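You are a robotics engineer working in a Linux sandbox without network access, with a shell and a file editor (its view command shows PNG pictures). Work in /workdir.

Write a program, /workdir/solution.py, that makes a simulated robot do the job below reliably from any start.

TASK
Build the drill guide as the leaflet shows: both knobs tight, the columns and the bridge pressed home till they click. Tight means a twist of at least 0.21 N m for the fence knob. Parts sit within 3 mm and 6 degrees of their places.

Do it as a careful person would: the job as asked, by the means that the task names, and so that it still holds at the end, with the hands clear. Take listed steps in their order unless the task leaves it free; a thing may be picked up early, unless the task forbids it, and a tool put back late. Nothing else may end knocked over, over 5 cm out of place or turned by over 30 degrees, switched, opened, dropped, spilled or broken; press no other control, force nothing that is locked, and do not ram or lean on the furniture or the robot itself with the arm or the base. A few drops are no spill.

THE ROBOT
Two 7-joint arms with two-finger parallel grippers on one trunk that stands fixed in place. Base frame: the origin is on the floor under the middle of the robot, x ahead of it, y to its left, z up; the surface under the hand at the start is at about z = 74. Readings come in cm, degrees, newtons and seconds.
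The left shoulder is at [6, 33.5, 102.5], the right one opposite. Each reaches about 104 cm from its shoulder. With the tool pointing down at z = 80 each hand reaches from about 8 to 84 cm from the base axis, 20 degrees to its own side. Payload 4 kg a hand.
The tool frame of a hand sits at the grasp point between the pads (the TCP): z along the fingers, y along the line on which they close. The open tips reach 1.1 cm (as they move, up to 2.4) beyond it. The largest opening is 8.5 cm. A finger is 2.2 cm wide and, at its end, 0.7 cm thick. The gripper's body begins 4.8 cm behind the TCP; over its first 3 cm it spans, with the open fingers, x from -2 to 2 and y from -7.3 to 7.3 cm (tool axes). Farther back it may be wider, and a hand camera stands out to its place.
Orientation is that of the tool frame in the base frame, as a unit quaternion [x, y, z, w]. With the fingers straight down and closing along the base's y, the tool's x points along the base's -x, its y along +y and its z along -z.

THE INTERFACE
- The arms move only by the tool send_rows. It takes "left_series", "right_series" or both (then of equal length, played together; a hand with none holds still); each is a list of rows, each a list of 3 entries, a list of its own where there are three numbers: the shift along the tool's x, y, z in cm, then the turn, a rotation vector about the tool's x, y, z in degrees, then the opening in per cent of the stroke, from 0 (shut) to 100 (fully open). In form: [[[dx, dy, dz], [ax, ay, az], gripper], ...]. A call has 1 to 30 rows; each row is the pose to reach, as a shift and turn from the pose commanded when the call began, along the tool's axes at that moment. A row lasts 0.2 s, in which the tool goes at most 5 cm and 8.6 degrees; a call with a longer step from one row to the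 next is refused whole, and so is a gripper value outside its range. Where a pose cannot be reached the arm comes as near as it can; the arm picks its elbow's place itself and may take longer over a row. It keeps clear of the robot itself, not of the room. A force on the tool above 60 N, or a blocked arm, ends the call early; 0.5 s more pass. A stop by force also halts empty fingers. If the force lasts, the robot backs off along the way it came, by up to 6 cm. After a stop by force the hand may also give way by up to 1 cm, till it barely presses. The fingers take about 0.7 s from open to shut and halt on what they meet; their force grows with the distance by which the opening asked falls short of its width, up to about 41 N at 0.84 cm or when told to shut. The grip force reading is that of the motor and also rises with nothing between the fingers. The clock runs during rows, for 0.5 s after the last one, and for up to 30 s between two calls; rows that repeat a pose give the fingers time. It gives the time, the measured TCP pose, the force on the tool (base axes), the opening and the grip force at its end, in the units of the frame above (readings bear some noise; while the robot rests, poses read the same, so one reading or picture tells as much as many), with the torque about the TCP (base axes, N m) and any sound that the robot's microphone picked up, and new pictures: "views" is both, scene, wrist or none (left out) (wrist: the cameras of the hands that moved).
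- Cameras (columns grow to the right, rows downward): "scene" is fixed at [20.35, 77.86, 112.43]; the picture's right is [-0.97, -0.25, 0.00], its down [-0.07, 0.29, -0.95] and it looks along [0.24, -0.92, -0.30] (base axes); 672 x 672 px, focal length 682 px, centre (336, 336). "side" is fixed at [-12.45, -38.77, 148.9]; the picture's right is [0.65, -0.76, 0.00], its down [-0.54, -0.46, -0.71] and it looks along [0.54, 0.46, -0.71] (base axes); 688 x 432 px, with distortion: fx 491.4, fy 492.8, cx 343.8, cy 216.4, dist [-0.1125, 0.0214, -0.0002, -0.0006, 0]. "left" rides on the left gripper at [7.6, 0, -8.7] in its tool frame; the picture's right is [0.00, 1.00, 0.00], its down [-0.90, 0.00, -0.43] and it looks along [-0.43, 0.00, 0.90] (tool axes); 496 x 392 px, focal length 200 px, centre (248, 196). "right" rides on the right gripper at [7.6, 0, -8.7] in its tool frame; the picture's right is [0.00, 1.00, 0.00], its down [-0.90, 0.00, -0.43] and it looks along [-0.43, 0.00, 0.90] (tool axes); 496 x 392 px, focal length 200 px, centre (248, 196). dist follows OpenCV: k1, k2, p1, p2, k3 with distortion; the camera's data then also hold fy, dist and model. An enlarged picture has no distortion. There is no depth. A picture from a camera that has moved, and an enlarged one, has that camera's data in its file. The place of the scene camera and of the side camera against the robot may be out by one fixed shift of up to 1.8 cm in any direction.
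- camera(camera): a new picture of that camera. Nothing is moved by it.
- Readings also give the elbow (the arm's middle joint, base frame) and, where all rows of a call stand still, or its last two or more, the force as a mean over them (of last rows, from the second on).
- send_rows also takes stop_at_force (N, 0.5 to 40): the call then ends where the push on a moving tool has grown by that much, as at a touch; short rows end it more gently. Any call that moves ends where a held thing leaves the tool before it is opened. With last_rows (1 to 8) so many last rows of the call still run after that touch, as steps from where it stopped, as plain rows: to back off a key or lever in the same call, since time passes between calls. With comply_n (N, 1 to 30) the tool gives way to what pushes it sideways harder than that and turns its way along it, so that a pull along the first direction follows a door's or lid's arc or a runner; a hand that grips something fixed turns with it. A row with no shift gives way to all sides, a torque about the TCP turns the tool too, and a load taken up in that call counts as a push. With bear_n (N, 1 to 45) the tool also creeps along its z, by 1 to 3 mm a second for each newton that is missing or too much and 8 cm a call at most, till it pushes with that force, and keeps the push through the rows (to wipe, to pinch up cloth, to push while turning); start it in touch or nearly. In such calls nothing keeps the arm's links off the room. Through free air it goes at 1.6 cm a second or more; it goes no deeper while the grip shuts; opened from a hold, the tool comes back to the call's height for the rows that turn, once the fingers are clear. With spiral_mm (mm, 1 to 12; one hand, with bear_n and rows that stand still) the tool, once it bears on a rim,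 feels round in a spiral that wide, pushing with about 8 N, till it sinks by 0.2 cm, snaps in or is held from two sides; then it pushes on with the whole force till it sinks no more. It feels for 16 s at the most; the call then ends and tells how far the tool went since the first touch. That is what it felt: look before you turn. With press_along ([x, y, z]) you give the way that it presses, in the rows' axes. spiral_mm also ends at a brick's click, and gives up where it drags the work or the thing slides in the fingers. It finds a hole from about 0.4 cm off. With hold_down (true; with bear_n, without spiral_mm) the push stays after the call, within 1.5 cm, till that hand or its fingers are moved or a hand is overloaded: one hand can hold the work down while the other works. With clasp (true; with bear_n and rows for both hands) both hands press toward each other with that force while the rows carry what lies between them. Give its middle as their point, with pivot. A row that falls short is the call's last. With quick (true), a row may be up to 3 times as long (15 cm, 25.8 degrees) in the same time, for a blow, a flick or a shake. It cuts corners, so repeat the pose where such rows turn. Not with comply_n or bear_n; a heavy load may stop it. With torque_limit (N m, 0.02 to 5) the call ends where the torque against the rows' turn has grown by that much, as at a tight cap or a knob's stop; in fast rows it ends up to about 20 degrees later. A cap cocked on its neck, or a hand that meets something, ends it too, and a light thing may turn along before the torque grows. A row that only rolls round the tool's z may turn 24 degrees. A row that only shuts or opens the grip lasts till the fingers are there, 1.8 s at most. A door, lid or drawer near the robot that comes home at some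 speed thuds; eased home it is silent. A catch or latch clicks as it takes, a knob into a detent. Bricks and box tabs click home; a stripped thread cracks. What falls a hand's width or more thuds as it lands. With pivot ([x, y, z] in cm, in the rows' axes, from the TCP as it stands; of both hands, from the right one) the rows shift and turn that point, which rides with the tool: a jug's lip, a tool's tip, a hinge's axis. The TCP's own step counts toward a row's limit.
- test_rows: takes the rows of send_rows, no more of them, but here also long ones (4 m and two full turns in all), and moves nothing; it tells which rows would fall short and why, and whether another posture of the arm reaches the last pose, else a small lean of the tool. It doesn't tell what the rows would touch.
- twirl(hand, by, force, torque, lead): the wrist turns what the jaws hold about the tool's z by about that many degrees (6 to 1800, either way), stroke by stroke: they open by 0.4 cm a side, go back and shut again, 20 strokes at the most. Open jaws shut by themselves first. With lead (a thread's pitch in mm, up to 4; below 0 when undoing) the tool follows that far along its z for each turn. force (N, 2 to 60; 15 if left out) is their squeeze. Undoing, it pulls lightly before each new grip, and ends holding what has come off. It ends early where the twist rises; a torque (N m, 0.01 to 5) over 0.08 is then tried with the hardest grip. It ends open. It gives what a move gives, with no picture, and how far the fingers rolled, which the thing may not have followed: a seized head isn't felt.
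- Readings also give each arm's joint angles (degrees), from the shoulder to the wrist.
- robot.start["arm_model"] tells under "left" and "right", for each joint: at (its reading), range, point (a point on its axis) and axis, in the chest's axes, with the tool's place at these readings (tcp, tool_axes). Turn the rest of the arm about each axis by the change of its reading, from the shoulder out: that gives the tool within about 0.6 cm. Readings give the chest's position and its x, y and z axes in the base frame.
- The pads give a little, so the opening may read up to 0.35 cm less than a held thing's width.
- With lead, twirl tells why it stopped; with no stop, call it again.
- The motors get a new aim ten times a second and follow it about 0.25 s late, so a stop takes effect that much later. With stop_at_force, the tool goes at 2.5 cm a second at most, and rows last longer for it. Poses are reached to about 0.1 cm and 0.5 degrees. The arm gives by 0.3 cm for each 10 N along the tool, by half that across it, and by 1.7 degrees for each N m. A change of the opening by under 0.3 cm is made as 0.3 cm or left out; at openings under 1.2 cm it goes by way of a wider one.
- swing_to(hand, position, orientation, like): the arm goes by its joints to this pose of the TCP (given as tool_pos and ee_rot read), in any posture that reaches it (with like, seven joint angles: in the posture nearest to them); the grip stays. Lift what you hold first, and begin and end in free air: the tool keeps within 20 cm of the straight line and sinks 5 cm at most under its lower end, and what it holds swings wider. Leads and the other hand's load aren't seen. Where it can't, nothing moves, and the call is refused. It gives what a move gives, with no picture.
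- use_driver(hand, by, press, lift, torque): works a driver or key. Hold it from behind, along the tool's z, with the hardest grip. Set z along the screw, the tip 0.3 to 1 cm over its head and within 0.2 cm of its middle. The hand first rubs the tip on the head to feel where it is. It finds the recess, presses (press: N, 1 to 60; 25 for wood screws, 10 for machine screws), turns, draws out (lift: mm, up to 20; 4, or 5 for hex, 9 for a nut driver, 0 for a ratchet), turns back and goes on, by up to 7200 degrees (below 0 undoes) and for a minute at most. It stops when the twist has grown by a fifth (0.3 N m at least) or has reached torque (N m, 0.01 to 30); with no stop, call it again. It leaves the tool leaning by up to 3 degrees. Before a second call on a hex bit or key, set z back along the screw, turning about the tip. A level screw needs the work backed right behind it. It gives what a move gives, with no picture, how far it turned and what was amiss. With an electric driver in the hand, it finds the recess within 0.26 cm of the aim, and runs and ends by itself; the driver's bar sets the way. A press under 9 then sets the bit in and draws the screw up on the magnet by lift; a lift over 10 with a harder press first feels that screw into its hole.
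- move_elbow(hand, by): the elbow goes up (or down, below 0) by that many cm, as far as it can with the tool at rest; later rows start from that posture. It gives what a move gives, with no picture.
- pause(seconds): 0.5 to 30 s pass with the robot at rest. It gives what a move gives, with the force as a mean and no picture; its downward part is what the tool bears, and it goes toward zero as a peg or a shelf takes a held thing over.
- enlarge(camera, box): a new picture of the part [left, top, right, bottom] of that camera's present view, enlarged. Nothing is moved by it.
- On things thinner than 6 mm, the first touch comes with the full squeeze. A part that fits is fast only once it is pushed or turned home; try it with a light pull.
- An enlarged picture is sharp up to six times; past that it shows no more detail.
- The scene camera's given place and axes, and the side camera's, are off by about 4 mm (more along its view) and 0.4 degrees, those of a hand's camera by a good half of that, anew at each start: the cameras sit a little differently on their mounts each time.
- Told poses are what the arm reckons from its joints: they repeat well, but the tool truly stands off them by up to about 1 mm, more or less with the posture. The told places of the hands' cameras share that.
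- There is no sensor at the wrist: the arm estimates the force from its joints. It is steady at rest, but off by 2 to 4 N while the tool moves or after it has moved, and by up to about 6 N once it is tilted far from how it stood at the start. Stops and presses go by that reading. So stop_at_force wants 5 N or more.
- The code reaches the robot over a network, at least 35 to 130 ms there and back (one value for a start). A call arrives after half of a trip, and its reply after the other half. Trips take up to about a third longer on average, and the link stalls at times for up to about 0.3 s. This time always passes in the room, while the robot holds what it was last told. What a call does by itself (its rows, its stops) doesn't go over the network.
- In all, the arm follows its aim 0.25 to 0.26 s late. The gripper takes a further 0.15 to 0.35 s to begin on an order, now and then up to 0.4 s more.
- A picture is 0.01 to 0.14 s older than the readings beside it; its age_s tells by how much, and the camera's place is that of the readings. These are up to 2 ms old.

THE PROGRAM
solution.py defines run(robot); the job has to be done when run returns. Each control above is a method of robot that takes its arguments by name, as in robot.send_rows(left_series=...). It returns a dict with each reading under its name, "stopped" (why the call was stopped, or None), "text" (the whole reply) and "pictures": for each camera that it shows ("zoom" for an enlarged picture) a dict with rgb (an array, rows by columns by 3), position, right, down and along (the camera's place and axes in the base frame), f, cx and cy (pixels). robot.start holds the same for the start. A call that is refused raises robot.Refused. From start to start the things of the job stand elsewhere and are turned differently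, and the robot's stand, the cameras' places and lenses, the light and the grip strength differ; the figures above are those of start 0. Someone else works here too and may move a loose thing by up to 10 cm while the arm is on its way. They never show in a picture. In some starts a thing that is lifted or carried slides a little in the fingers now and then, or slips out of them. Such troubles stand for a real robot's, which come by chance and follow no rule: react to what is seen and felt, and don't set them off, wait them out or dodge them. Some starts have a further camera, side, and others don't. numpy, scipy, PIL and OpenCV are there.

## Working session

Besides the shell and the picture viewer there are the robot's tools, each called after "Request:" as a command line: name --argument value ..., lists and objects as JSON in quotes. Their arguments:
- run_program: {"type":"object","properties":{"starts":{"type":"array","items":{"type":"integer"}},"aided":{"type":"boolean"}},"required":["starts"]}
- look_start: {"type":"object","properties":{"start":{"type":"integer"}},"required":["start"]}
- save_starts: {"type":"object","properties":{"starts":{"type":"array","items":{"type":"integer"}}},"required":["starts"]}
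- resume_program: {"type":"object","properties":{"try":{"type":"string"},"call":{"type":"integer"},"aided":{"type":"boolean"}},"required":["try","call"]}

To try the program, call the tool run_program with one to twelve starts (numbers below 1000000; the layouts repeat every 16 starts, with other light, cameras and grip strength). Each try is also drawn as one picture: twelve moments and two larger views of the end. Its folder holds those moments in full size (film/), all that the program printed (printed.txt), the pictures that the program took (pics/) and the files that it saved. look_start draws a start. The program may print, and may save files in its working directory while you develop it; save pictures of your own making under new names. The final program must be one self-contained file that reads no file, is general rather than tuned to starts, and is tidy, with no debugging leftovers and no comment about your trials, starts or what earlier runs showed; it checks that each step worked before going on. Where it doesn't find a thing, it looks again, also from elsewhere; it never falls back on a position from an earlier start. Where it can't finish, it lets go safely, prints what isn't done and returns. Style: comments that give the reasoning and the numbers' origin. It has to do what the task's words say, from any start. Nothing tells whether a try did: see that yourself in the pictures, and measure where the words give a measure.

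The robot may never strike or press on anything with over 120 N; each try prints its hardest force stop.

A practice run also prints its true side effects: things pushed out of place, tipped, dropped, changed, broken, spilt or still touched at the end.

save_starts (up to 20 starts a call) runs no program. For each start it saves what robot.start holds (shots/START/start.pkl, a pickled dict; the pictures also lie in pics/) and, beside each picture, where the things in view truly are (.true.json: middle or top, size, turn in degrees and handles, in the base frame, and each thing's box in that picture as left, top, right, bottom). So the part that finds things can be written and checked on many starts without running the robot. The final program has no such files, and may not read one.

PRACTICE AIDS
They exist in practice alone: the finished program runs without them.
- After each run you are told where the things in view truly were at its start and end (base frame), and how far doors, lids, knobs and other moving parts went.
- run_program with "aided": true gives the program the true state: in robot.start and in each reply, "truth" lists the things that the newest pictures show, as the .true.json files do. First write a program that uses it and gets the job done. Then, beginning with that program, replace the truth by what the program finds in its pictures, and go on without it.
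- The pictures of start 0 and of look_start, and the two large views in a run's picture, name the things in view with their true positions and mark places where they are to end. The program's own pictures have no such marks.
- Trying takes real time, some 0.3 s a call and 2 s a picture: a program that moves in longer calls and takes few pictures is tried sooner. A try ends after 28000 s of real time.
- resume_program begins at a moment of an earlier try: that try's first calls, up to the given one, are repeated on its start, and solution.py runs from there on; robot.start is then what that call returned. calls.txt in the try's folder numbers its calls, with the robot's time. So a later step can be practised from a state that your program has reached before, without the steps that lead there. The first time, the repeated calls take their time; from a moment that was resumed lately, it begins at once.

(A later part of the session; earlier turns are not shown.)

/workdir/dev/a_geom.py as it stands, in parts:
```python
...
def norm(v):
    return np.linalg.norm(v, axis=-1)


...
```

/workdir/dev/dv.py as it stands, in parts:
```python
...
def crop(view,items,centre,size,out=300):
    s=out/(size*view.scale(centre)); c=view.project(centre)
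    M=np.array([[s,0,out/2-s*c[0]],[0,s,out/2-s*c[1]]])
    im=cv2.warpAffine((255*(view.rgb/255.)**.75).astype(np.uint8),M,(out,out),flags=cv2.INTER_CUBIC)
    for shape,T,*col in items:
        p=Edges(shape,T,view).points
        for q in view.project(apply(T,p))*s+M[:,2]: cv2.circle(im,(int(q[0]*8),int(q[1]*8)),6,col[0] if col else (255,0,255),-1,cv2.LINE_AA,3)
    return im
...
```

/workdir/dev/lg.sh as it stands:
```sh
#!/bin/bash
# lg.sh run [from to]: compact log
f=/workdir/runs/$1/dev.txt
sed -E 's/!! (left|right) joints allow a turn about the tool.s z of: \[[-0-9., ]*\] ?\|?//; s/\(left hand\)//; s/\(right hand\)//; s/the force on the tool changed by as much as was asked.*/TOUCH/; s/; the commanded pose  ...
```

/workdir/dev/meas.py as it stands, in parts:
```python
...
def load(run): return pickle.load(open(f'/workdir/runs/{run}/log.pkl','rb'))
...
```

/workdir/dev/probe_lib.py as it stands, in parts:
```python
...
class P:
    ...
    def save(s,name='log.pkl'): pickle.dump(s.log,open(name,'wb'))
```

```bash
cd /workdir/runs; python - <<'EOF'
import pickle
s,L=pickle.load(open('018_start29/log.pkl','rb'))
for i in (168,):
    r=L[i][2]
    print(L[i][0]); 
    for t in r.get('truth',[]): print(t)
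print(L[160][2]['text'])
print(L[163][2]['text'])
print(L[163][2].keys())
EOF
ls 018_start29; for r in 26 29 30; do echo == $r; /workdir/dev/lg.sh 018_start$r | grep -E -B0 -A5 "torque grew" | grep -v fit | cut -c1-130; done
```

```text
enlarge
{'name': 'drill bush', 'centre': [54.2, -3.5, 76.4], 'size': [2.7, 2.6, 2.2], 'yaw': -29.0, 'tilt': 0, 'foot_top_z': [75.3, 77.5]}
{'name': 'edge fence', 'centre': [48.0, -2.9, 76.5], 'size': [13.0, 3.6, 2.2], 'yaw': -95.0, 'tilt': 0, 'foot_top_z': [75.4, 77.6]}
{'name': 'spring seat', 'centre': [57.4, 17.6, 75.7], 'size': [2.8, 2.7, 1.0], 'yaw': 30.0, 'tilt': 0, 'foot_top_z': [75.2, 76.2]}
{'name': 'return spring', 'centre': [53.5, 22.0, 78.2], 'size': [2.1, 2.0, 6.0], 'yaw': -90.0, 'tilt': 0, 'foot_top_z': [75.2, 81.2]}
{'name': 'spring seat', 'centre': [63.5, -1.6, 75.7], 'size': [2.8, 2.7, 1.0], 'yaw': 154.0, 'tilt': 0, 'foot_top_z': [75.2, 76.2]}
{'name': 'return spring', 'centre': [49.5, 15.9, 78.2], 'size': [2.1, 2.0, 6.0], 'yaw': 175.0, 'tilt': 0, 'foot_top_z': [75.2, 81.2]}
{'name': 'guide carriage', 'centre': [63.8, -15.0, 80.6], 'size': [14.0, 5.9, 10.8], 'yaw': -99.0, 'tilt': 0, 'foot_top_z': [75.2, 86.0]}
{'name': 'depth stop', 'centre': [42.9, -22.1, 78.2], 'size': [1.8, 1.8, 6.0], 'yaw': -12.0, 'tilt': 0, 'foot_top_z': [75.2, 81.2]}
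{'name': 'stop ring', 'centre': [41.5, 23.0, 75.8], 'size': [2.6, 2.5, 1.2], 'yaw': 92.0, 'tilt': 0, 'foot_top_z': [75.2, 76.4]}
{'name': 'fence knob', 'centre': [34.0, -21.8, 76.2], 'size': [2.9, 2.8, 2.1], 'yaw': 91.0, 'tilt': 0, 'foot_top_z': [75.2, 77.3]}
{'name': 'guide column', 'centre': [61.5, 22.0, 83.5], 'size': [1.4, 1.4, 16.6], 'yaw': 90.0, 'tilt': 0, 'foot_top_z': [75.2, 91.8]}
{'name': 'fence knob', 'centre': [48.1, -6.4, 78.6], 'size': [2.9, 2.8, 2.1], 'yaw': -98.0, 'tilt': 0, 'foot_top_z': [77.6, 79.7]}
{'name': 'guide column', 'centre': [61.5, 15.5, 83.5], 'size': [1.4, 1.4, 16.6], 'yaw': 90.0, 'tilt': 0, 'foot_top_z': [75.2, 91.8]}
{'name': 'top bridge', 'centre': [48.8, -23.0, 76.0], 'size': [13.7, 5.6, 1.6], 'yaw': -90.0, 'tilt': 0, 'foot_top_z': [75.2, 76.8]}
{'name': 'guide base', 'centre': [52.7, -3.3, 77.1], 'size': [17.0, 12.0, 3.8], 'yaw': -95.0, 'tilt': 0, 'foot_top_z': [75.2, 79.0]}
{'name': 'guide parts board', 'centre': [49.0, -3.0, 78.0], 'size': [58.0, 33.0, 8.0], 'yaw': -90.0, 'tilt': 0, 'foot_top_z': [74.0, 82.0]}
clock: 318.8
left_tool_pos: [36.05, 42.04, 103.85]
left_ee_rot: [0.819, -0.574, 0.001, 0.0]
left_force: [-2.7, -1.8, -2.1]
left_moment: [0.39, -0.41, 0.06]
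left_gripper_width: 3.4
left_grip_force: 0.0
left_joint angles: [-39.0, 2.8, -22.8, 105.5, 1.0, 71.9, 85.9]
left_elbow: [6.99, 34.61, 144.5]
right_tool_pos: [48.15, -6.45, 80.52]
right_ee_rot: [0.128, 0.992, -0.001, 0.001]
right_force: [-0.1, -0.4, -0.3]
right_moment: [0.02, -0.15, 0.01]
right_gripper_width: 2.76
right_grip_force: 34.5
right_joint angles: [-4.7, 71.6, -80.4, 92.7, 71.9, 80.1, 80.6]
right_elbow: [45.5, -37.4, 116.31]
right joints allow a turn about the tool's z of: [360.0, -90.0]
chest position: [-0.0, -0.0, 102.47]
chest axes: [[1.0, 0.0, 0.0], [0.0, 1.0, 0.0], [0.0, 0.0, 1.0]]
stopped in row 3 (right hand): the torque grew by the amount asked; the commanded pose is now the measured one
clock: 321.2
left_tool_pos: [36.04, 42.04, 103.85]
left_ee_rot: [0.819, -0.574, 0.001, 0.0]
left_force: [-2.7, -2.0, -2.1]
left_moment: [0.4, -0.42, 0.06]
left_gripper_width: 3.4
left_grip_force: 0.1
left_joint angles: [-39.0, 2.8, -22.8, 105.5, 1.0, 71.9, 85.9]
left_elbow: [6.99, 34.61, 144.5]
right_tool_pos: [48.16, -6.26, 80.52]
right_ee_rot: [0.221, 0.975, -0.001, 0.003]
right_force: [-3.5, -0.5, 7.3]
right_moment: [0.11, -0.27, 0.41]
right_gripper_width: 2.76
right_grip_force: 35.3
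right_joint angles: [-4.3, 70.9, -79.3, 92.6, 71.4, 79.2, 69.7]
right_elbow: [45.41, -37.02, 116.81]
right joints allow a turn about the tool's z of: [350.0, -110.0]
chest position: [-0.01, -0.0, 102.47]
chest axes: [[1.0, 0.0, 0.0001], [0.0, 1.0, 0.0], [-0.0001, 0.0, 1.0]]
dict_keys(['stopped', 'text', 'clock', 'left_tool_pos', 'left_ee_rot', 'left_force', 'left_moment', 'left_gripper_width', 'left_grip_force', 'left_joint angles', 'left_elbow', 'right_tool_pos', 'right_ee_rot', 'right_force', 'right_moment', 'right_gripper_width', 'right_grip_force', 'right_joint angles', 'right_elbow', "right joints allow a turn about the tool's z of", 'chest position', 'chest axes', 'truth', 'pictures'])
calls.txt
dev.txt
film
film.png
log.pkl
pics
printed.txt
solution.py
== 26
 158 298.3 . l 27 {'torque_limit': 0.28} [-4.33 -3.54 5.57] F [-0.6, -0.6, 0.9] Mz 0.08 w 2.77 35.8 [86, 61, 79, 108, -65, 72, -29
 159 299.8 . l 1 [-4.33 -3.54 5.57] F [-3.2, 0.6, 12.1] Mz 0.37 w 2.77 35.5 [86, 61, 78, 108, -65, 71, -26] 
 160 300.6 . l 1 [-4.33 -3.53 5.56] F [-3.5, 1.4, 11.2] Mz 0.47 w 2.77 35.8 [86, 61, 78, 108, -64, 71, -22] 
 161 301.3 . l 1 [-4.33 -3.53 5.56] F [-2.7, 1.3, 10.5] Mz 0.53 w 2.77 35.4 [85, 60, 77, 108, -64, 70, -19] 
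 162 302.1 . l 1 [-4.33 -3.52 5.56] F [-0.7, 1.1, 0.7] Mz 0.36 w 2.77 35.6 [85, 60, 77, 108, -64, 70, -18] 
 163 302.9 . l 1 [-4.33 -3.53 5.56] F [-0.4, 0.2, -0.2] Mz 0.11 w 3.67 0.1 [85, 60, 77, 108, -64, 70, -18] 
--
 290 529.1 . l 27 {'torque_limit': 0.28} [-4.41 3.54 5.54] F [-0.5, 0.1, 0.3] Mz -0.09 w 2.88 36.0 [80, 54, 75, 116, -62, 64, -26]
 291 530.4 . l 1 [-4.25 3.57 5.56] F [-3.9, 0.1, 10.2] Mz 0.17 w 2.88 36.1 [79, 54, 74, 116, -61, 63, -23] 
 292 531.2 . l 1 [-4.25 3.58 5.55] F [-4.3, -0.6, 9.9] Mz 0.21 w 2.88 36.4 [79, 53, 73, 116, -61, 62, -20] 
 293 532.0 . l 1 [-4.12 3.62 5.5 ] F [-3.6, 0.8, 10.0] Mz 0.18 w 2.88 36.1 [79, 53, 73, 116, -60, 61, -16] 
 294 532.7 . l 1 [-4.13 3.62 5.5 ] F [1.9, 0.7, -0.2] Mz 0.09 w 2.88 35.9 [79, 53, 73, 116, -60, 61, -16] 
 295 533.5 . l 1 [-4.23 3.59 5.51] F [0.3, 1.0, 0.1] Mz -0.1 w 3.56 0.2 [79, 53, 73, 116, -60, 61, -16] 
--
 299 537.8 . l 27 {'torque_limit': 0.28} [-4.24 3.53 5.43] F [-1.1, -0.7, 0.3] Mz -0.07 w 2.77 35.6 [82, 62, 84, 116, -67, 73, -35
 300 538.9 . l 1 [-4.14 3.57 5.43] F [-2.7, 0.4, 8.2] Mz 0.27 w 2.77 35.6 [81, 62, 83, 116, -66, 72, -32] 
 301 539.6 . l 2 [-4.15 3.58 5.43] F [-3.3, 0.1, 8.9] Mz 0.37 w 2.77 36.1 [81, 61, 82, 116, -66, 72, -29] 
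 302 540.6 . l 1 [-4.15 3.58 5.43] F [-2.1, 0.1, 7.9] Mz 0.35 w 2.77 35.7 [81, 61, 82, 116, -66, 71, -25] 
 303 541.4 . l 1 [-4.15 3.61 5.43] F [-0.4, 1.9, 1.0] Mz 0.31 w 2.77 35.7 [81, 61, 82, 116, -66, 71, -25] 
 304 542.1 . l 1 [-4.08 3.53 5.61] F [-1.0, 0.3, 0.5] Mz -0.07 w 3.64 0.0 [81, 60, 82, 116, -65, 71, -25] 
== 29
 152 305.7 . r 27 {'torque_limit': 0.28} [-4.21 -3.73 5.5 ] F [-0.9, -1.6, 0.8] Mz 0.12 w 2.88 34.5 [-4, 69, -77, 92, 69, 77, 66] 
 153 307.3 . r 1 [-4.37 -3.35 5.47] F [-1.0, -0.3, 5.6] Mz 0.22 w 2.88 35.0 [-4, 69, -76, 92, 69, 76, 63] 
 154 308.4 . r 1 [-4.39 -3.34 5.43] F [0.2, -0.5, 4.5] Mz 0.28 w 2.83 35.2 [-4, 68, -76, 92, 68, 75, 59] 
 155 309.2 . r 1 [-4.41 -3.32 5.39] F [-0.2, -0.3, 5.0] Mz 0.16 w 2.81 34.9 [-4, 68, -75, 92, 68, 75, 55] 
 156 310.0 . r 1 [-4.36 -3.4 5.49] F [-1.1, -0.3, -2.2] Mz -0.07 w 2.81 35.1 [-4, 68, -75, 92, 67, 75, 56] 
 157 311.6 . r 1 [-4.37 -3.44 5.57] F [-0.3, 0.2, -0.3] Mz 0.18 w 3.67 0.0 [-4, 67, -75, 92, 67, 75, 55] 
--
 161 317.4 . r 27 {'torque_limit': 0.28} [-4.33 -3.49 5.42] F [-0.1, -0.4, -0.3] Mz 0.01 w 2.76 34.5 [-4, 71, -80, 92, 71, 80, 80]
 162 318.8 . r 1 [-4.38 -3.36 5.43] F [-1.3, 0.0, 4.7] Mz 0.33 w 2.76 34.7 [-4, 71, -79, 92, 71, 79, 77] 
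 163 319.6 . r 1 [-4.33 -3.34 5.42] F [-3.3, 1.3, 5.1] Mz 0.38 w 2.76 35.2 [-4, 70, -79, 92, 71, 79, 74] 
 164 320.4 . r 1 [-4.32 -3.3 5.42] F [-3.5, -0.5, 7.3] Mz 0.41 w 2.76 35.3 [-4, 70, -79, 92, 71, 79, 69] 
 165 321.2 . r 1 [-4.35 -3.49 5.41] F [-3.5, 0.2, -4.6] Mz 0.19 w 2.76 34.6 [-4, 70, -79, 92, 71, 79, 69] 
 166 322.8 . r 1 [-4.27 -3.48 5.61] F [-2.0, -0.3, 0.1] Mz -0.02 w 3.64 0.0 [-4, 70, -79, 92, 70, 79, 69] 
--
 249 488.4 . r 27 {'torque_limit': 0.28} [-3.86 3.53 5.44] F [-2.1, 0.4, 0.3] Mz 0.17 w 2.81 34.9 [6, 68, -71, 82, 65, 75, 81] sto
 250 490.1 . r 1 [-3.78 3.58 5.44] F [-3.4, -0.8, 5.8] Mz 0.57 w 2.81 35.5 [6, 67, -70, 82, 64, 75, 78] 
 251 490.9 . r 1 [-3.78 3.58 5.43] F [-1.3, 2.2, 4.6] Mz 0.61 w 2.81 34.5 [6, 67, -70, 82, 64, 74, 74] 
 252 491.7 . r 1 [-3.75 3.59 5.42] F [-1.3, 1.9, 5.2] Mz 0.43 w 2.81 34.9 [6, 66, -69, 82, 63, 73, 70] 
 253 492.5 . r 1 [-3.77 3.49 5.43] F [-1.1, 2.4, -0.3] Mz 0.41 w 2.81 35.1 [6, 66, -69, 83, 63, 73, 70] 
 254 493.3 . r 1 [-3.75 3.51 5.56] F [-0.3, 0.0, 0.0] Mz 0.13 w 3.6 0.0 [6, 66, -69, 83, 63, 73, 69] 
== 30
 157 318.9 . l 27 {'torque_limit': 0.28} [-4.26 -3.63 5.39] F [-0.4, 0.8, 1.9] Mz -0.07 w 2.76 36.9 [78, 61, 75, 100, -63, 71, -31
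 158 320.7 . l 1 [-4.26 -3.62 5.39] F [-2.1, 0.0, 7.6] Mz 0.27 w 2.76 36.9 [78, 61, 75, 100, -63, 71, -28] 
 159 321.5 . l 1 [-4.26 -3.62 5.39] F [-2.1, 0.6, 7.7] Mz 0.31 w 2.76 36.3 [78, 61, 74, 101, -63, 71, -24] 
 160 322.3 . l 1 [-4.27 -3.63 5.38] F [-3.1, -1.2, 8.8] Mz 0.28 w 2.76 36.9 [78, 60, 73, 100, -62, 70, -21] 
 161 323.1 . l 1 [-4.34 -3.6 5.51] F [0.3, 0.3, -1.8] Mz 0.02 w 2.76 36.8 [78, 60, 73, 100, -62, 70, -20] 
 162 324.7 . l 1 [-4.3 -3.61 5.61] F [0.8, -0.6, 0.8] Mz -0.01 w 3.67 0.2 [78, 60, 73, 100, -62, 70, -20] 
--
 245 512.3 . l 27 {'torque_limit': 0.28} [-4.19 3.01 5.33] F [-1.2, -0.8, 3.8] Mz -0.17 w 2.76 36.7 [73, 56, 71, 108, -60, 65, -5]
 246 514.7 . l 1 [-4.16 3.02 5.33] F [-1.8, -0.8, 7.3] Mz 0.5 w 2.76 36.8 [73, 55, 70, 108, -60, 64, -2] 
 247 515.5 . l 1 [-4.15 3.02 5.32] F [-1.9, 0.0, 5.9] Mz 0.45 w 2.76 36.5 [72, 55, 70, 108, -59, 63, 1] 
 248 516.3 . l 1 [-4.1 3.06 5.3 ] F [-0.2, -0.3, 4.7] Mz 0.18 w 2.76 36.7 [72, 55, 70, 108, -59, 63, 5] 
 249 517.1 . l 1 [-4.16 3.03 5.43] F [-1.0, -0.3, 0.4] Mz -0.1 w 2.76 36.8 [72, 55, 70, 107, -59, 63, 5] 
 250 518.6 . l 1 [-4.12 3.12 5.52] F [-2.0, -0.6, 3.1] Mz 0.0 w 3.64 0.0 [72, 55, 70, 108, -59, 63, 5] 
```

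```bash
cd /workdir/runs; grep -l twirl */calls.txt; for f in $(grep -l twirl */calls.txt); do echo $f; grep -i -A12 twirl $(dirname $f)/printed.txt | head -40; done; for r in 26 29 30; do echo == $r; /workdir/dev/lg.sh 018_start$r | grep -E "TROUBLE|>> do|heard|out of reach|END" | cut -c1-220; done
```

```text
009_start13/calls.txt
010_start13/calls.txt
011_start13/calls.txt
009_start13/calls.txt
144.8 r [61, 50, 41, 85, -36, 58, -170] [48.16, 0.46, 81.43] F [1.8, -0.6, -0.5] M [0.22, 0.16, 0.05] w 4.16 0.1 twirl fingers rolled: 910.0 strokes: 6
217.4 r [60, 50, 41, 86, -37, 58, -169] [48.16, 0.45, 81.25] F [2.4, -0.9, -0.1] M [0.3, 0.17, -0.04] w 4.16 0.1 twirl fingers rolled: 900.0 strokes: 6
268.3 r [40, 44, 4, 85, -4, 50, -48] [48.25, 0.5, 81.19] F [3.9, -0.4, -0.1] M [0.1, 0.53, 0.08] w 4.16 0.0 twirl fingers rolled: 372.0 strokes: 5 stopped: the twist at the wrist rose to the torque asked for
281.2 r [20, 28, -1, 132, 2, 18, 6] [33.97, -21.77, 78.59] F [1.3, -0.4, 1.8] M [0.15, 0.29, 0.02] w 2.88 30.6 grip
289.4 r [30, 39, -1, 93, 1, 47, -3] [48.17, -6.48, 82.9] F [2.2, -0.7, 0.6] M [0.21, 0.18, 0.09] w 2.88 30.5 hover
291.4 r [30, 40, -1, 93, 1, 45, -3] [48.2, -6.52, 81.36] F [3.7, -1.1, 1.5] M [0.26, 0.47, 0.1] w 2.88 30.6 err [ 0.02 -0.13 -0.1 ] [-0.1 -0.   0.1]
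314.8 r [33, 40, 2, 94, -2, 44, -20] [48.27, -6.43, 81.09] F [2.1, -1.2, 0.5] M [0.16, 0.33, -0.06] w 0.0 24.6 twirl fingers rolled: 200.0 strokes: 2 stopped: the grip shut on nothing
316.9 r [33, 40, 2, 94, -2, 44, -20] [48.28, -6.43, 81.09] F [2.1, -1.1, 0.5] M [0.15, 0.33, -0.05] w 0.0 25.1 twirl fingers rolled: 0.0 strokes: 0 stopped: the jaws are shut, and hold nothing
319.3 r [33, 40, 2, 94, -2, 44, -20] [48.27, -6.43, 81.09] F [2.1, -1.1, 0.4] M [0.17, 0.34, -0.06] w 0.0 25.0 twirl fingers rolled: 0.0 strokes: 0 stopped: the jaws are shut, and hold nothing
010_start13/calls.txt
011_start13/calls.txt
== 26
 39 59.2 >> do fence
 59 119.4 >> do bush
 80 149.3 >> do knob
 166 308.1 . l 0 {'hand': 'left', 'by': 25} [-6.04 -2.03 12.93] F [-0.5, -1.9, 0.1] Mz 0.01 w 3.67 0.0 [55, 38, 21, 89, -12, 73, 9] !! left hand out of reach, approached as far as the arm can: row 1
 168 311.3 >> do knob
 237 412.6 . l 0 {'hand': 'left', 'by': 25} [-4.28 3.53 8.5 ] F [-0.7, -0.7, -0.5] Mz 0.03 w 3.67 0.1 [54, 30, 27, 114, -21, 40, -88] !! left hand out of reach, approached as far as the arm can: row 1
 307 547.4 . l 0 {'hand': 'left', 'by': 25} [-6.21 4.29 13.02] F [0.0, -0.2, 1.6] Mz -0.04 w 3.64 0.1 [43, 32, 16, 98, -11, 68, -2] !! left hand out of reach, approached as far as the arm can: row 1
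 309 550.9 >> do column
 326 581.9 . l 10 {'bear_n': 28} [ 1.77 -5.76 16.86] F [-9.5, 6.2, 24.8] Mz 0.04 w 1.4 35.8 [34, 32, -9, 87, 7, 61, 74] heard: snap
 332 591.6 >> do column
 349 618.6 . l 10 {'bear_n': 28} [ 2.17 5.29 16.51] F [-6.2, 4.2, 24.0] Mz 0.05 w 1.4 35.9 [24, 25, -6, 99, 4, 55, 88] heard: snap
 355 628.1 >> do spring seat
 375 661.6 >> do spring seat
 395 714.9 >> do spring
 415 751.5 >> do spring
 441 801.4 >> do carriage
 477 859.4 >> do stop ring
 498 894.5 >> do depth stop
 525 938.5 >> do bridge
 547 970.1 . r 10 {'bear_n': 28} [ 5.45 -0.37 19.32] F [-5.2, -6.1, 27.8] Mz -0.04 w 1.85 35.8 [27, 43, -31, 66, 21, 74, 31] heard: snap
 555 983.7 END real 1320 cpu 137
== 29
 38 57.5 >> do fence
 58 119.9 >> do bush
 78 148.8 >> do knob
 169 327.6 >> do knob
 196 365.2 . r 0 {'hand': 'right', 'by': 25} [-3.9 3.54 8.51] F [-2.2, -0.9, 0.2] Mz 0.08 w 3.72 0.1 [32, 44, -10, 82, 9, 54, 144] !! right hand out of reach, approached as far as the arm can: row 1
 257 497.4 >> do column
 275 530.2 . l 10 {'bear_n': 28} [ 0.61 -6.25 16.5 ] F [-6.1, 4.3, 25.8] Mz -0.01 w 1.4 35.2 [28, 55, -38, 50, 31, 81, 71] heard: snap
 281 539.6 >> do column
 298 568.0 . l 10 {'bear_n': 28} [ 2.29 4.62 16.94] F [-6.4, 3.2, 24.8] Mz 0.1 w 1.4 35.4 [14, 48, -39, 66, 29, 74, 76] heard: snap
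 304 577.7 >> do spring seat
 330 622.6 >> do spring seat
 350 656.7 >> do spring
 370 693.2 >> do spring
 390 733.0 >> do carriage
 411 778.5 >> do stop ring
 432 817.8 >> do depth stop
 459 864.8 >> do bridge
 476 893.6 . r 10 {'bear_n': 28} [ 4.83 -1.18 19.25] F [-4.5, -7.2, 27.7] Mz 0.16 w 1.84 34.4 [6, 54, -59, 61, 45, 84, 26] heard: snap
 483 906.9 END real 1217 cpu 113
== 30
 39 59.9 >> do fence
 59 121.7 >> do bush
 79 152.6 >> do knob
 165 330.4 . l 0 {'hand': 'left', 'by': 25} [-6.42 -2.84 12.95] F [1.3, -0.5, 0.3] Mz -0.08 w 3.64 0.1 [47, 42, 20, 81, -17, 77, -3] !! left hand out of reach, approached as far as the arm can: row 1
 167 333.6 >> do knob
 192 383.0 . l 0 {'hand': 'left', 'by': 25} [-4.29 3.04 8.48] F [-1.3, -0.9, 0.8] Mz 0.01 w 3.64 0.0 [41, 32, 15, 105, -11, 42, -100] !! left hand out of reach, approached as far as the arm can: row 1
 253 524.7 . l 0 {'hand': 'left', 'by': 25} [-5.35 5.06 12.97] F [-0.4, -0.7, 1.9] Mz 0.12 w 3.64 0.2 [43, 36, 12, 90, 0, 69, 27] !! left hand out of reach, approached as far as the arm can: row 1
 255 528.0 >> do column
 272 556.6 . l 10 {'bear_n': 28} [ 1.25 -6.17 17.01] F [-5.7, 3.3, 25.2] Mz -0.1 w 1.36 36.5 [34, 36, -4, 78, 2, 64, 81] heard: snap
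 278 565.8 >> do column
 295 593.1 . l 10 {'bear_n': 28} [ 1.54 4.84 16.61] F [-4.2, 1.2, 21.7] Mz -0.04 w 1.4 36.7 [25, 29, -1, 91, 1, 58, 94] heard: snap
 301 602.6 >> do spring seat
 321 634.7 >> do spring seat
 341 690.8 >> do spring
 362 731.4 >> do spring
 374 755.9 . l 0 {'hand': 'left', 'by': 25} [ 1.53 4.76 24.56] F [-2.1, 0.8, 0.6] Mz -0.08 w 1.99 36.4 [37, 25, 17, 82, -7, 72, -108] !! left hand out of reach, approached as far as the arm can: row 1
 384 773.4 >> do carriage
 411 825.3 >> do stop ring
 456 888.5 >> do depth stop
 476 923.2 >> do bridge
 495 955.8 . r 10 {'bear_n': 28} [ 4.89 -0.71 19.29] F [-7.3, -10.0, 27.2] Mz 0.17 w 1.84 36.8 [36, 45, -7, 57, 4, 76, 46] heard: snap
 502 969.3 END real 1309 cpu 134
```

```bash
cd /workdir/runs; cat > /workdir/dev/knobs.py <<'EOF'
import pickle,sys,numpy as np
from scipy.spatial.transform import Rotation
s,L=pickle.load(open('/workdir/runs/%s/log.pkl'%sys.argv[1],'rb'))
for i in range(int(sys.argv[2])-1,int(sys.argv[3])):
    n,k,r=L[i]
    if n!='send_rows': continue
    h='left' if 'left_series' in k else 'right'
    if len(sys.argv)>4: h=sys.argv[4]
    p=np.array(r[h+'_tool_pos']); R=Rotation.from_quat(r[h+'_ee_rot']).as_matrix()
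    T=r.get('truth') or []
    kn=[t for t in T if t['name']=='fence knob']; b=[t for t in T if t['name']=='guide base']
    kn=min(kn,key=lambda t:np.linalg.norm(t['centre'][:2]-p[:2])) if kn else None
    print(i+1,'hand %.1f'%np.degrees(np.arctan2(R[1,0],R[0,0])),p,'F',r[h+'_force'],'M',r[h+'_moment'],'w',r[h+'_gripper_width'],kn and (kn['centre'],kn['yaw']),b and (b[0]['centre'][:2],b[0]['yaw']))
EOF
python /workdir/dev/knobs.py 018_start29 146 167;  python /workdir/dev/knobs.py 018_start29 243 255; python /workdir/dev/knobs.py 018_start26 286 305
```

```text
146 hand -84.8 [48.13 -6.53 80.53] F [-3.3, -2.9, 6.9] M [0.36, -0.34, 0.19] w 2.76 ([48.1, -6.6, 78.6], -51.0) ([52.4, -3.1], -90.0)
147 hand -84.9 [48.13 -6.51 80.55] F [-1.6, -0.2, 1.3] M [0.35, -0.45, 0.17] w 2.76 ([48.1, -6.6, 78.7], -51.0) ([52.4, -3.1], -90.0)
148 hand -84.9 [48.1  -6.55 80.61] F [-1.7, 0.0, 1.2] M [-0.06, -0.22, 0.11] w 3.64 ([48.1, -6.6, 78.6], -51.0) ([52.4, -3.1], -90.0)
149 hand -174.6 [48.06 -6.59 80.64] F [-1.3, 1.4, -0.5] M [-0.23, -0.24, 0.21] w 3.64 ([48.1, -6.6, 78.6], -51.0) ([52.4, -3.1], -90.0)
150 hand -175.2 [48.15 -6.55 80.66] F [-1.5, 1.1, -0.1] M [-0.32, -0.11, 0.18] w 2.88 ([48.1, -6.6, 78.6], -51.0) ([52.4, -3.1], -90.0)
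151 hand -175.2 [48.15 -6.55 80.66] F [-2.7, -0.4, 7.4] M [-0.38, -0.04, 0.18] w 2.88 ([48.1, -6.6, 78.6], -51.0) ([52.4, -3.1], -90.0)
152 hand 149.9 [48.27 -6.69 80.6 ] F [-0.9, -1.6, 0.8] M [0.17, -0.34, 0.12] w 2.88 ([48.2, -6.7, 78.6], -79.0) ([52.4, -3.0], -88.0)
153 hand 146.6 [48.11 -6.31 80.57] F [-1.0, -0.3, 5.6] M [-0.06, -0.18, 0.22] w 2.88 ([48.1, -6.3, 78.6], -82.0) ([52.4, -2.8], -90.0)
154 hand 143.0 [48.09 -6.3  80.53] F [0.2, -0.5, 4.5] M [0.01, -0.13, 0.28] w 2.83 ([48.1, -6.3, 78.6], -82.0) ([52.4, -2.8], -90.0)
155 hand 138.5 [48.07 -6.28 80.49] F [-0.2, -0.3, 5.0] M [-0.08, -0.08, 0.16] w 2.81 ([48.1, -6.3, 78.6], -82.0) ([52.4, -2.8], -90.0)
156 hand 138.3 [48.12 -6.36 80.59] F [-1.1, -0.3, -2.2] M [-0.22, 0.0, -0.07] w 2.81 ([48.1, -6.4, 78.8], -82.0) ([52.4, -2.9], -90.0)
157 hand 138.3 [48.11 -6.4  80.67] F [-0.3, 0.2, -0.3] M [-0.12, -0.04, 0.18] w 3.67 ([48.1, -6.3, 78.6], -82.0) ([52.4, -2.9], -90.0)
158 hand -174.5 [48.07 -6.35 80.65] F [-1.8, 0.2, 0.0] M [-0.1, -0.1, 0.17] w 3.67 ([48.1, -6.3, 78.6], -82.0) ([52.4, -2.9], -90.0)
159 hand -174.6 [48.06 -6.37 80.66] F [-1.6, 1.4, 0.2] M [-0.04, -0.13, 0.28] w 2.88 ([48.1, -6.4, 78.6], -82.0) ([52.4, -2.9], -90.0)
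160 hand -174.6 [48.06 -6.37 80.65] F [-2.7, -0.6, 7.2] M [-0.34, 0.02, 0.19] w 2.88 ([48.1, -6.4, 78.6], -82.0) ([52.4, -2.9], -90.0)
161 hand 165.3 [48.15 -6.45 80.52] F [-0.1, -0.4, -0.3] M [0.02, -0.15, 0.01] w 2.76 ([48.1, -6.4, 78.6], -87.0) ([52.3, -2.8], -89.0)
162 hand 162.1 [48.1  -6.32 80.53] F [-1.3, 0.0, 4.7] M [-0.38, 0.02, 0.33] w 2.76 ([48.1, -6.3, 78.6], -90.0) ([52.4, -2.8], -90.0)
163 hand 158.4 [48.15 -6.3  80.52] F [-3.3, 1.3, 5.1] M [-0.36, -0.16, 0.38] w 2.76 ([48.1, -6.3, 78.6], -93.0) ([52.6, -3.0], -92.0)
164 hand 154.5 [48.16 -6.26 80.52] F [-3.5, -0.5, 7.3] M [0.11, -0.27, 0.41] w 2.76 ([48.1, -6.2, 78.6], -97.0) ([52.7, -3.1], -95.0)
165 hand 153.8 [48.13 -6.45 80.51] F [-3.5, 0.2, -4.6] M [-0.09, -0.38, 0.19] w 2.76 ([48.1, -6.4, 78.6], -97.0) ([52.7, -3.3], -95.0)
166 hand 153.3 [48.21 -6.44 80.71] F [-2.0, -0.3, 0.1] M [0.0, -0.3, -0.02] w 3.64 ([48.1, -6.4, 78.6], -98.0) ([52.7, -3.3], -95.0)
167 hand 153.3 [48.13 -6.46 83.68] F [-1.3, 0.1, 0.1] M [-0.04, -0.13, 0.11] w 3.64 ([48.1, -6.4, 78.6], -98.0) ([52.7, -3.3], -95.0)
243 hand -79.8 [48.66  0.53 80.49] F [-1.7, -1.8, 4.8] M [0.0, 0.15, 0.21] w 2.88 ([48.6, 0.6, 78.6], 161.0) ([52.6, -3.3], -95.0)
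244 hand -80.0 [48.65  0.53 80.49] F [0.8, 0.3, -2.3] M [0.04, 0.05, 0.19] w 2.88 ([48.6, 0.6, 78.6], 161.0) ([52.6, -3.3], -95.0)
245 hand -80.0 [48.63  0.54 80.59] F [-2.5, -1.3, 0.4] M [0.16, -0.38, 0.08] w 3.64 ([48.6, 0.6, 78.6], 161.0) ([52.6, -3.3], -95.0)
246 hand -170.0 [48.66  0.59 80.58] F [-2.4, -0.3, -0.6] M [-0.04, -0.48, 0.19] w 3.64 ([48.6, 0.6, 78.6], 161.0) ([52.6, -3.3], -95.0)
247 hand -170.1 [48.61  0.56 80.57] F [-2.1, -0.7, 0.2] M [-0.02, -0.36, 0.22] w 2.83 ([48.6, 0.6, 78.6], 161.0) ([52.6, -3.3], -95.0)
248 hand -170.1 [48.61  0.57 80.57] F [-3.2, -2.2, 6.7] M [-0.08, -0.27, 0.17] w 2.83 ([48.6, 0.6, 78.6], 161.0) ([52.6, -3.3], -95.0)
249 hand 163.3 [48.62  0.57 80.54] F [-2.1, 0.4, 0.3] M [-0.05, -0.1, 0.17] w 2.81 ([48.6, 0.6, 78.6], 133.0) ([52.6, -3.3], -95.0)
250 hand 160.1 [48.7   0.62 80.54] F [-3.4, -0.8, 5.8] M [0.02, -0.27, 0.57] w 2.81 ([48.7, 0.6, 78.6], 129.0) ([52.6, -3.3], -96.0)
251 hand 156.3 [48.7   0.62 80.53] F [-1.3, 2.2, 4.6] M [-0.31, -0.2, 0.61] w 2.81 ([48.7, 0.6, 78.6], 126.0) ([52.6, -3.3], -96.0)
252 hand 152.3 [48.73  0.63 80.52] F [-1.3, 1.9, 5.2] M [-0.12, -0.2, 0.43] w 2.81 ([48.7, 0.6, 78.6], 122.0) ([52.5, -3.4], -98.0)
253 hand 152.0 [48.71  0.53 80.53] F [-1.1, 2.4, -0.3] M [0.02, -0.34, 0.41] w 2.81 ([48.7, 0.6, 78.6], 122.0) ([52.4, -3.5], -98.0)
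254 hand 151.4 [48.73  0.55 80.66] F [-0.3, 0.0, 0.0] M [0.01, -0.05, 0.13] w 3.6 ([48.7, 0.6, 78.6], 121.0) ([52.4, -3.6], -99.0)
255 hand 151.5 [48.68  0.49 83.72] F [-2.0, -0.3, 1.0] M [-0.01, -0.4, 0.21] w 3.6 ([48.7, 0.6, 78.6], 121.0) ([52.4, -3.6], -99.0)
286 hand 165.1 [38.2  10.59 80.77] F [-0.7, 0.2, 1.0] M [0.1, -0.07, 0.09] w 3.67 ([38.1, 10.6, 78.6], 56.0) ([42.4, 7.1], -90.0)
287 hand 75.3 [38.19 10.55 80.8 ] F [0.5, 0.3, 0.6] M [-0.01, 0.08, -0.07] w 3.67 ([38.1, 10.6, 78.6], 56.0) ([42.4, 7.1], -90.0)
288 hand 75.2 [38.15 10.57 80.78] F [-1.6, 1.2, 0.9] M [0.12, -0.04, -0.05] w 2.88 ([38.2, 10.6, 78.6], 56.0) ([42.5, 7.1], -90.0)
289 hand 75.2 [38.15 10.57 80.78] F [-4.5, 1.3, 10.8] M [0.17, 0.03, -0.05] w 2.88 ([38.2, 10.6, 78.6], 56.0) ([42.5, 7.1], -90.0)
290 hand 52.0 [38.11 10.54 80.77] F [-0.5, 0.1, 0.3] M [0.11, 0.19, -0.09] w 2.88 ([38.2, 10.6, 78.6], 33.0) ([42.5, 7.1], -90.0)
291 hand 48.8 [38.27 10.57 80.79] F [-3.9, 0.1, 10.2] M [0.03, 0.18, 0.17] w 2.88 ([38.3, 10.6, 78.6], 30.0) ([42.6, 7.1], -91.0)
292 hand 45.0 [38.27 10.58 80.78] F [-4.3, -0.6, 9.9] M [0.16, 0.27, 0.21] w 2.88 ([38.3, 10.6, 78.6], 26.0) ([42.6, 7.1], -91.0)
293 hand 41.0 [38.4  10.62 80.73] F [-3.6, 0.8, 10.0] M [-0.03, 0.02, 0.18] w 2.88 ([38.5, 10.7, 78.6], 23.0) ([42.7, 7.1], -92.0)
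294 hand 40.7 [38.39 10.62 80.73] F [1.9, 0.7, -0.2] M [-0.19, 0.02, 0.09] w 2.88 ([38.5, 10.7, 78.6], 22.0) ([42.7, 7.1], -92.0)
295 hand 40.2 [38.29 10.59 80.74] F [0.3, 1.0, 0.1] M [-0.12, 0.03, -0.1] w 3.56 ([38.5, 10.7, 78.6], 22.0) ([42.7, 7.0], -92.0)
296 hand 75.7 [38.41 10.57 80.79] F [-0.3, -0.2, 0.9] M [0.13, -0.06, 0.01] w 3.56 ([38.5, 10.7, 78.6], 22.0) ([42.7, 7.0], -92.0)
297 hand 75.0 [38.42 10.54 80.79] F [1.6, -0.8, 0.7] M [0.1, 0.08, -0.07] w 2.88 ([38.4, 10.7, 78.6], 22.0) ([42.6, 7.1], -92.0)
298 hand 75.0 [38.42 10.54 80.79] F [-0.8, 0.5, 9.7] M [0.08, 0.09, -0.06] w 2.88 ([38.4, 10.7, 78.6], 22.0) ([42.6, 7.1], -92.0)
299 hand 65.4 [38.28 10.53 80.66] F [-1.1, -0.7, 0.3] M [-0.14, -0.02, -0.07] w 2.77 ([38.3, 10.6, 78.6], 29.0) ([42.6, 7.1], -90.0)
300 hand 62.5 [38.38 10.57 80.66] F [-2.7, 0.4, 8.2] M [0.18, -0.04, 0.27] w 2.77 ([38.4, 10.7, 78.6], 26.0) ([42.7, 7.1], -91.0)
301 hand 58.6 [38.37 10.58 80.66] F [-3.3, 0.1, 8.9] M [0.09, -0.01, 0.37] w 2.77 ([38.4, 10.7, 78.6], 22.0) ([42.7, 7.1], -91.0)
302 hand 54.5 [38.37 10.58 80.66] F [-2.1, 0.1, 7.9] M [0.07, -0.02, 0.35] w 2.77 ([38.4, 10.7, 78.6], 18.0) ([42.7, 7.1], -91.0)
303 hand 53.9 [38.37 10.61 80.66] F [-0.4, 1.9, 1.0] M [-0.1, -0.24, 0.31] w 2.77 ([38.4, 10.7, 78.6], 18.0) ([42.7, 7.1], -92.0)
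304 hand 53.9 [38.44 10.53 80.84] F [-1.0, 0.3, 0.5] M [0.06, -0.23, -0.07] w 3.64 ([38.7, 10.5, 78.6], 18.0) ([42.9, 6.8], -92.0)
305 hand 53.9 [38.44 10.55 83.78] F [-0.6, -0.1, -0.4] M [0.1, -0.12, -0.05] w 3.64 ([38.7, 10.5, 78.6], 18.0) ([42.9, 6.8], -92.0)
```

```bash
cd /workdir/runs; ls 018_start29/film; python -c "
from PIL import Image
im=Image.open('018_start29/film.png'); print(im.size)
im.crop((120,700,520,900)).resize((1400,700),Image.LANCZOS).save('/tmp/a.png')"
```

```text
00_0s.png
01_25s.png
02_95s.png
03_122s.png
04_174s.png
05_218s.png
06_303s.png
07_379s.png
08_525s.png
09_652s.png
10_851s.png
11_907s.png
(1280, 1000)
```

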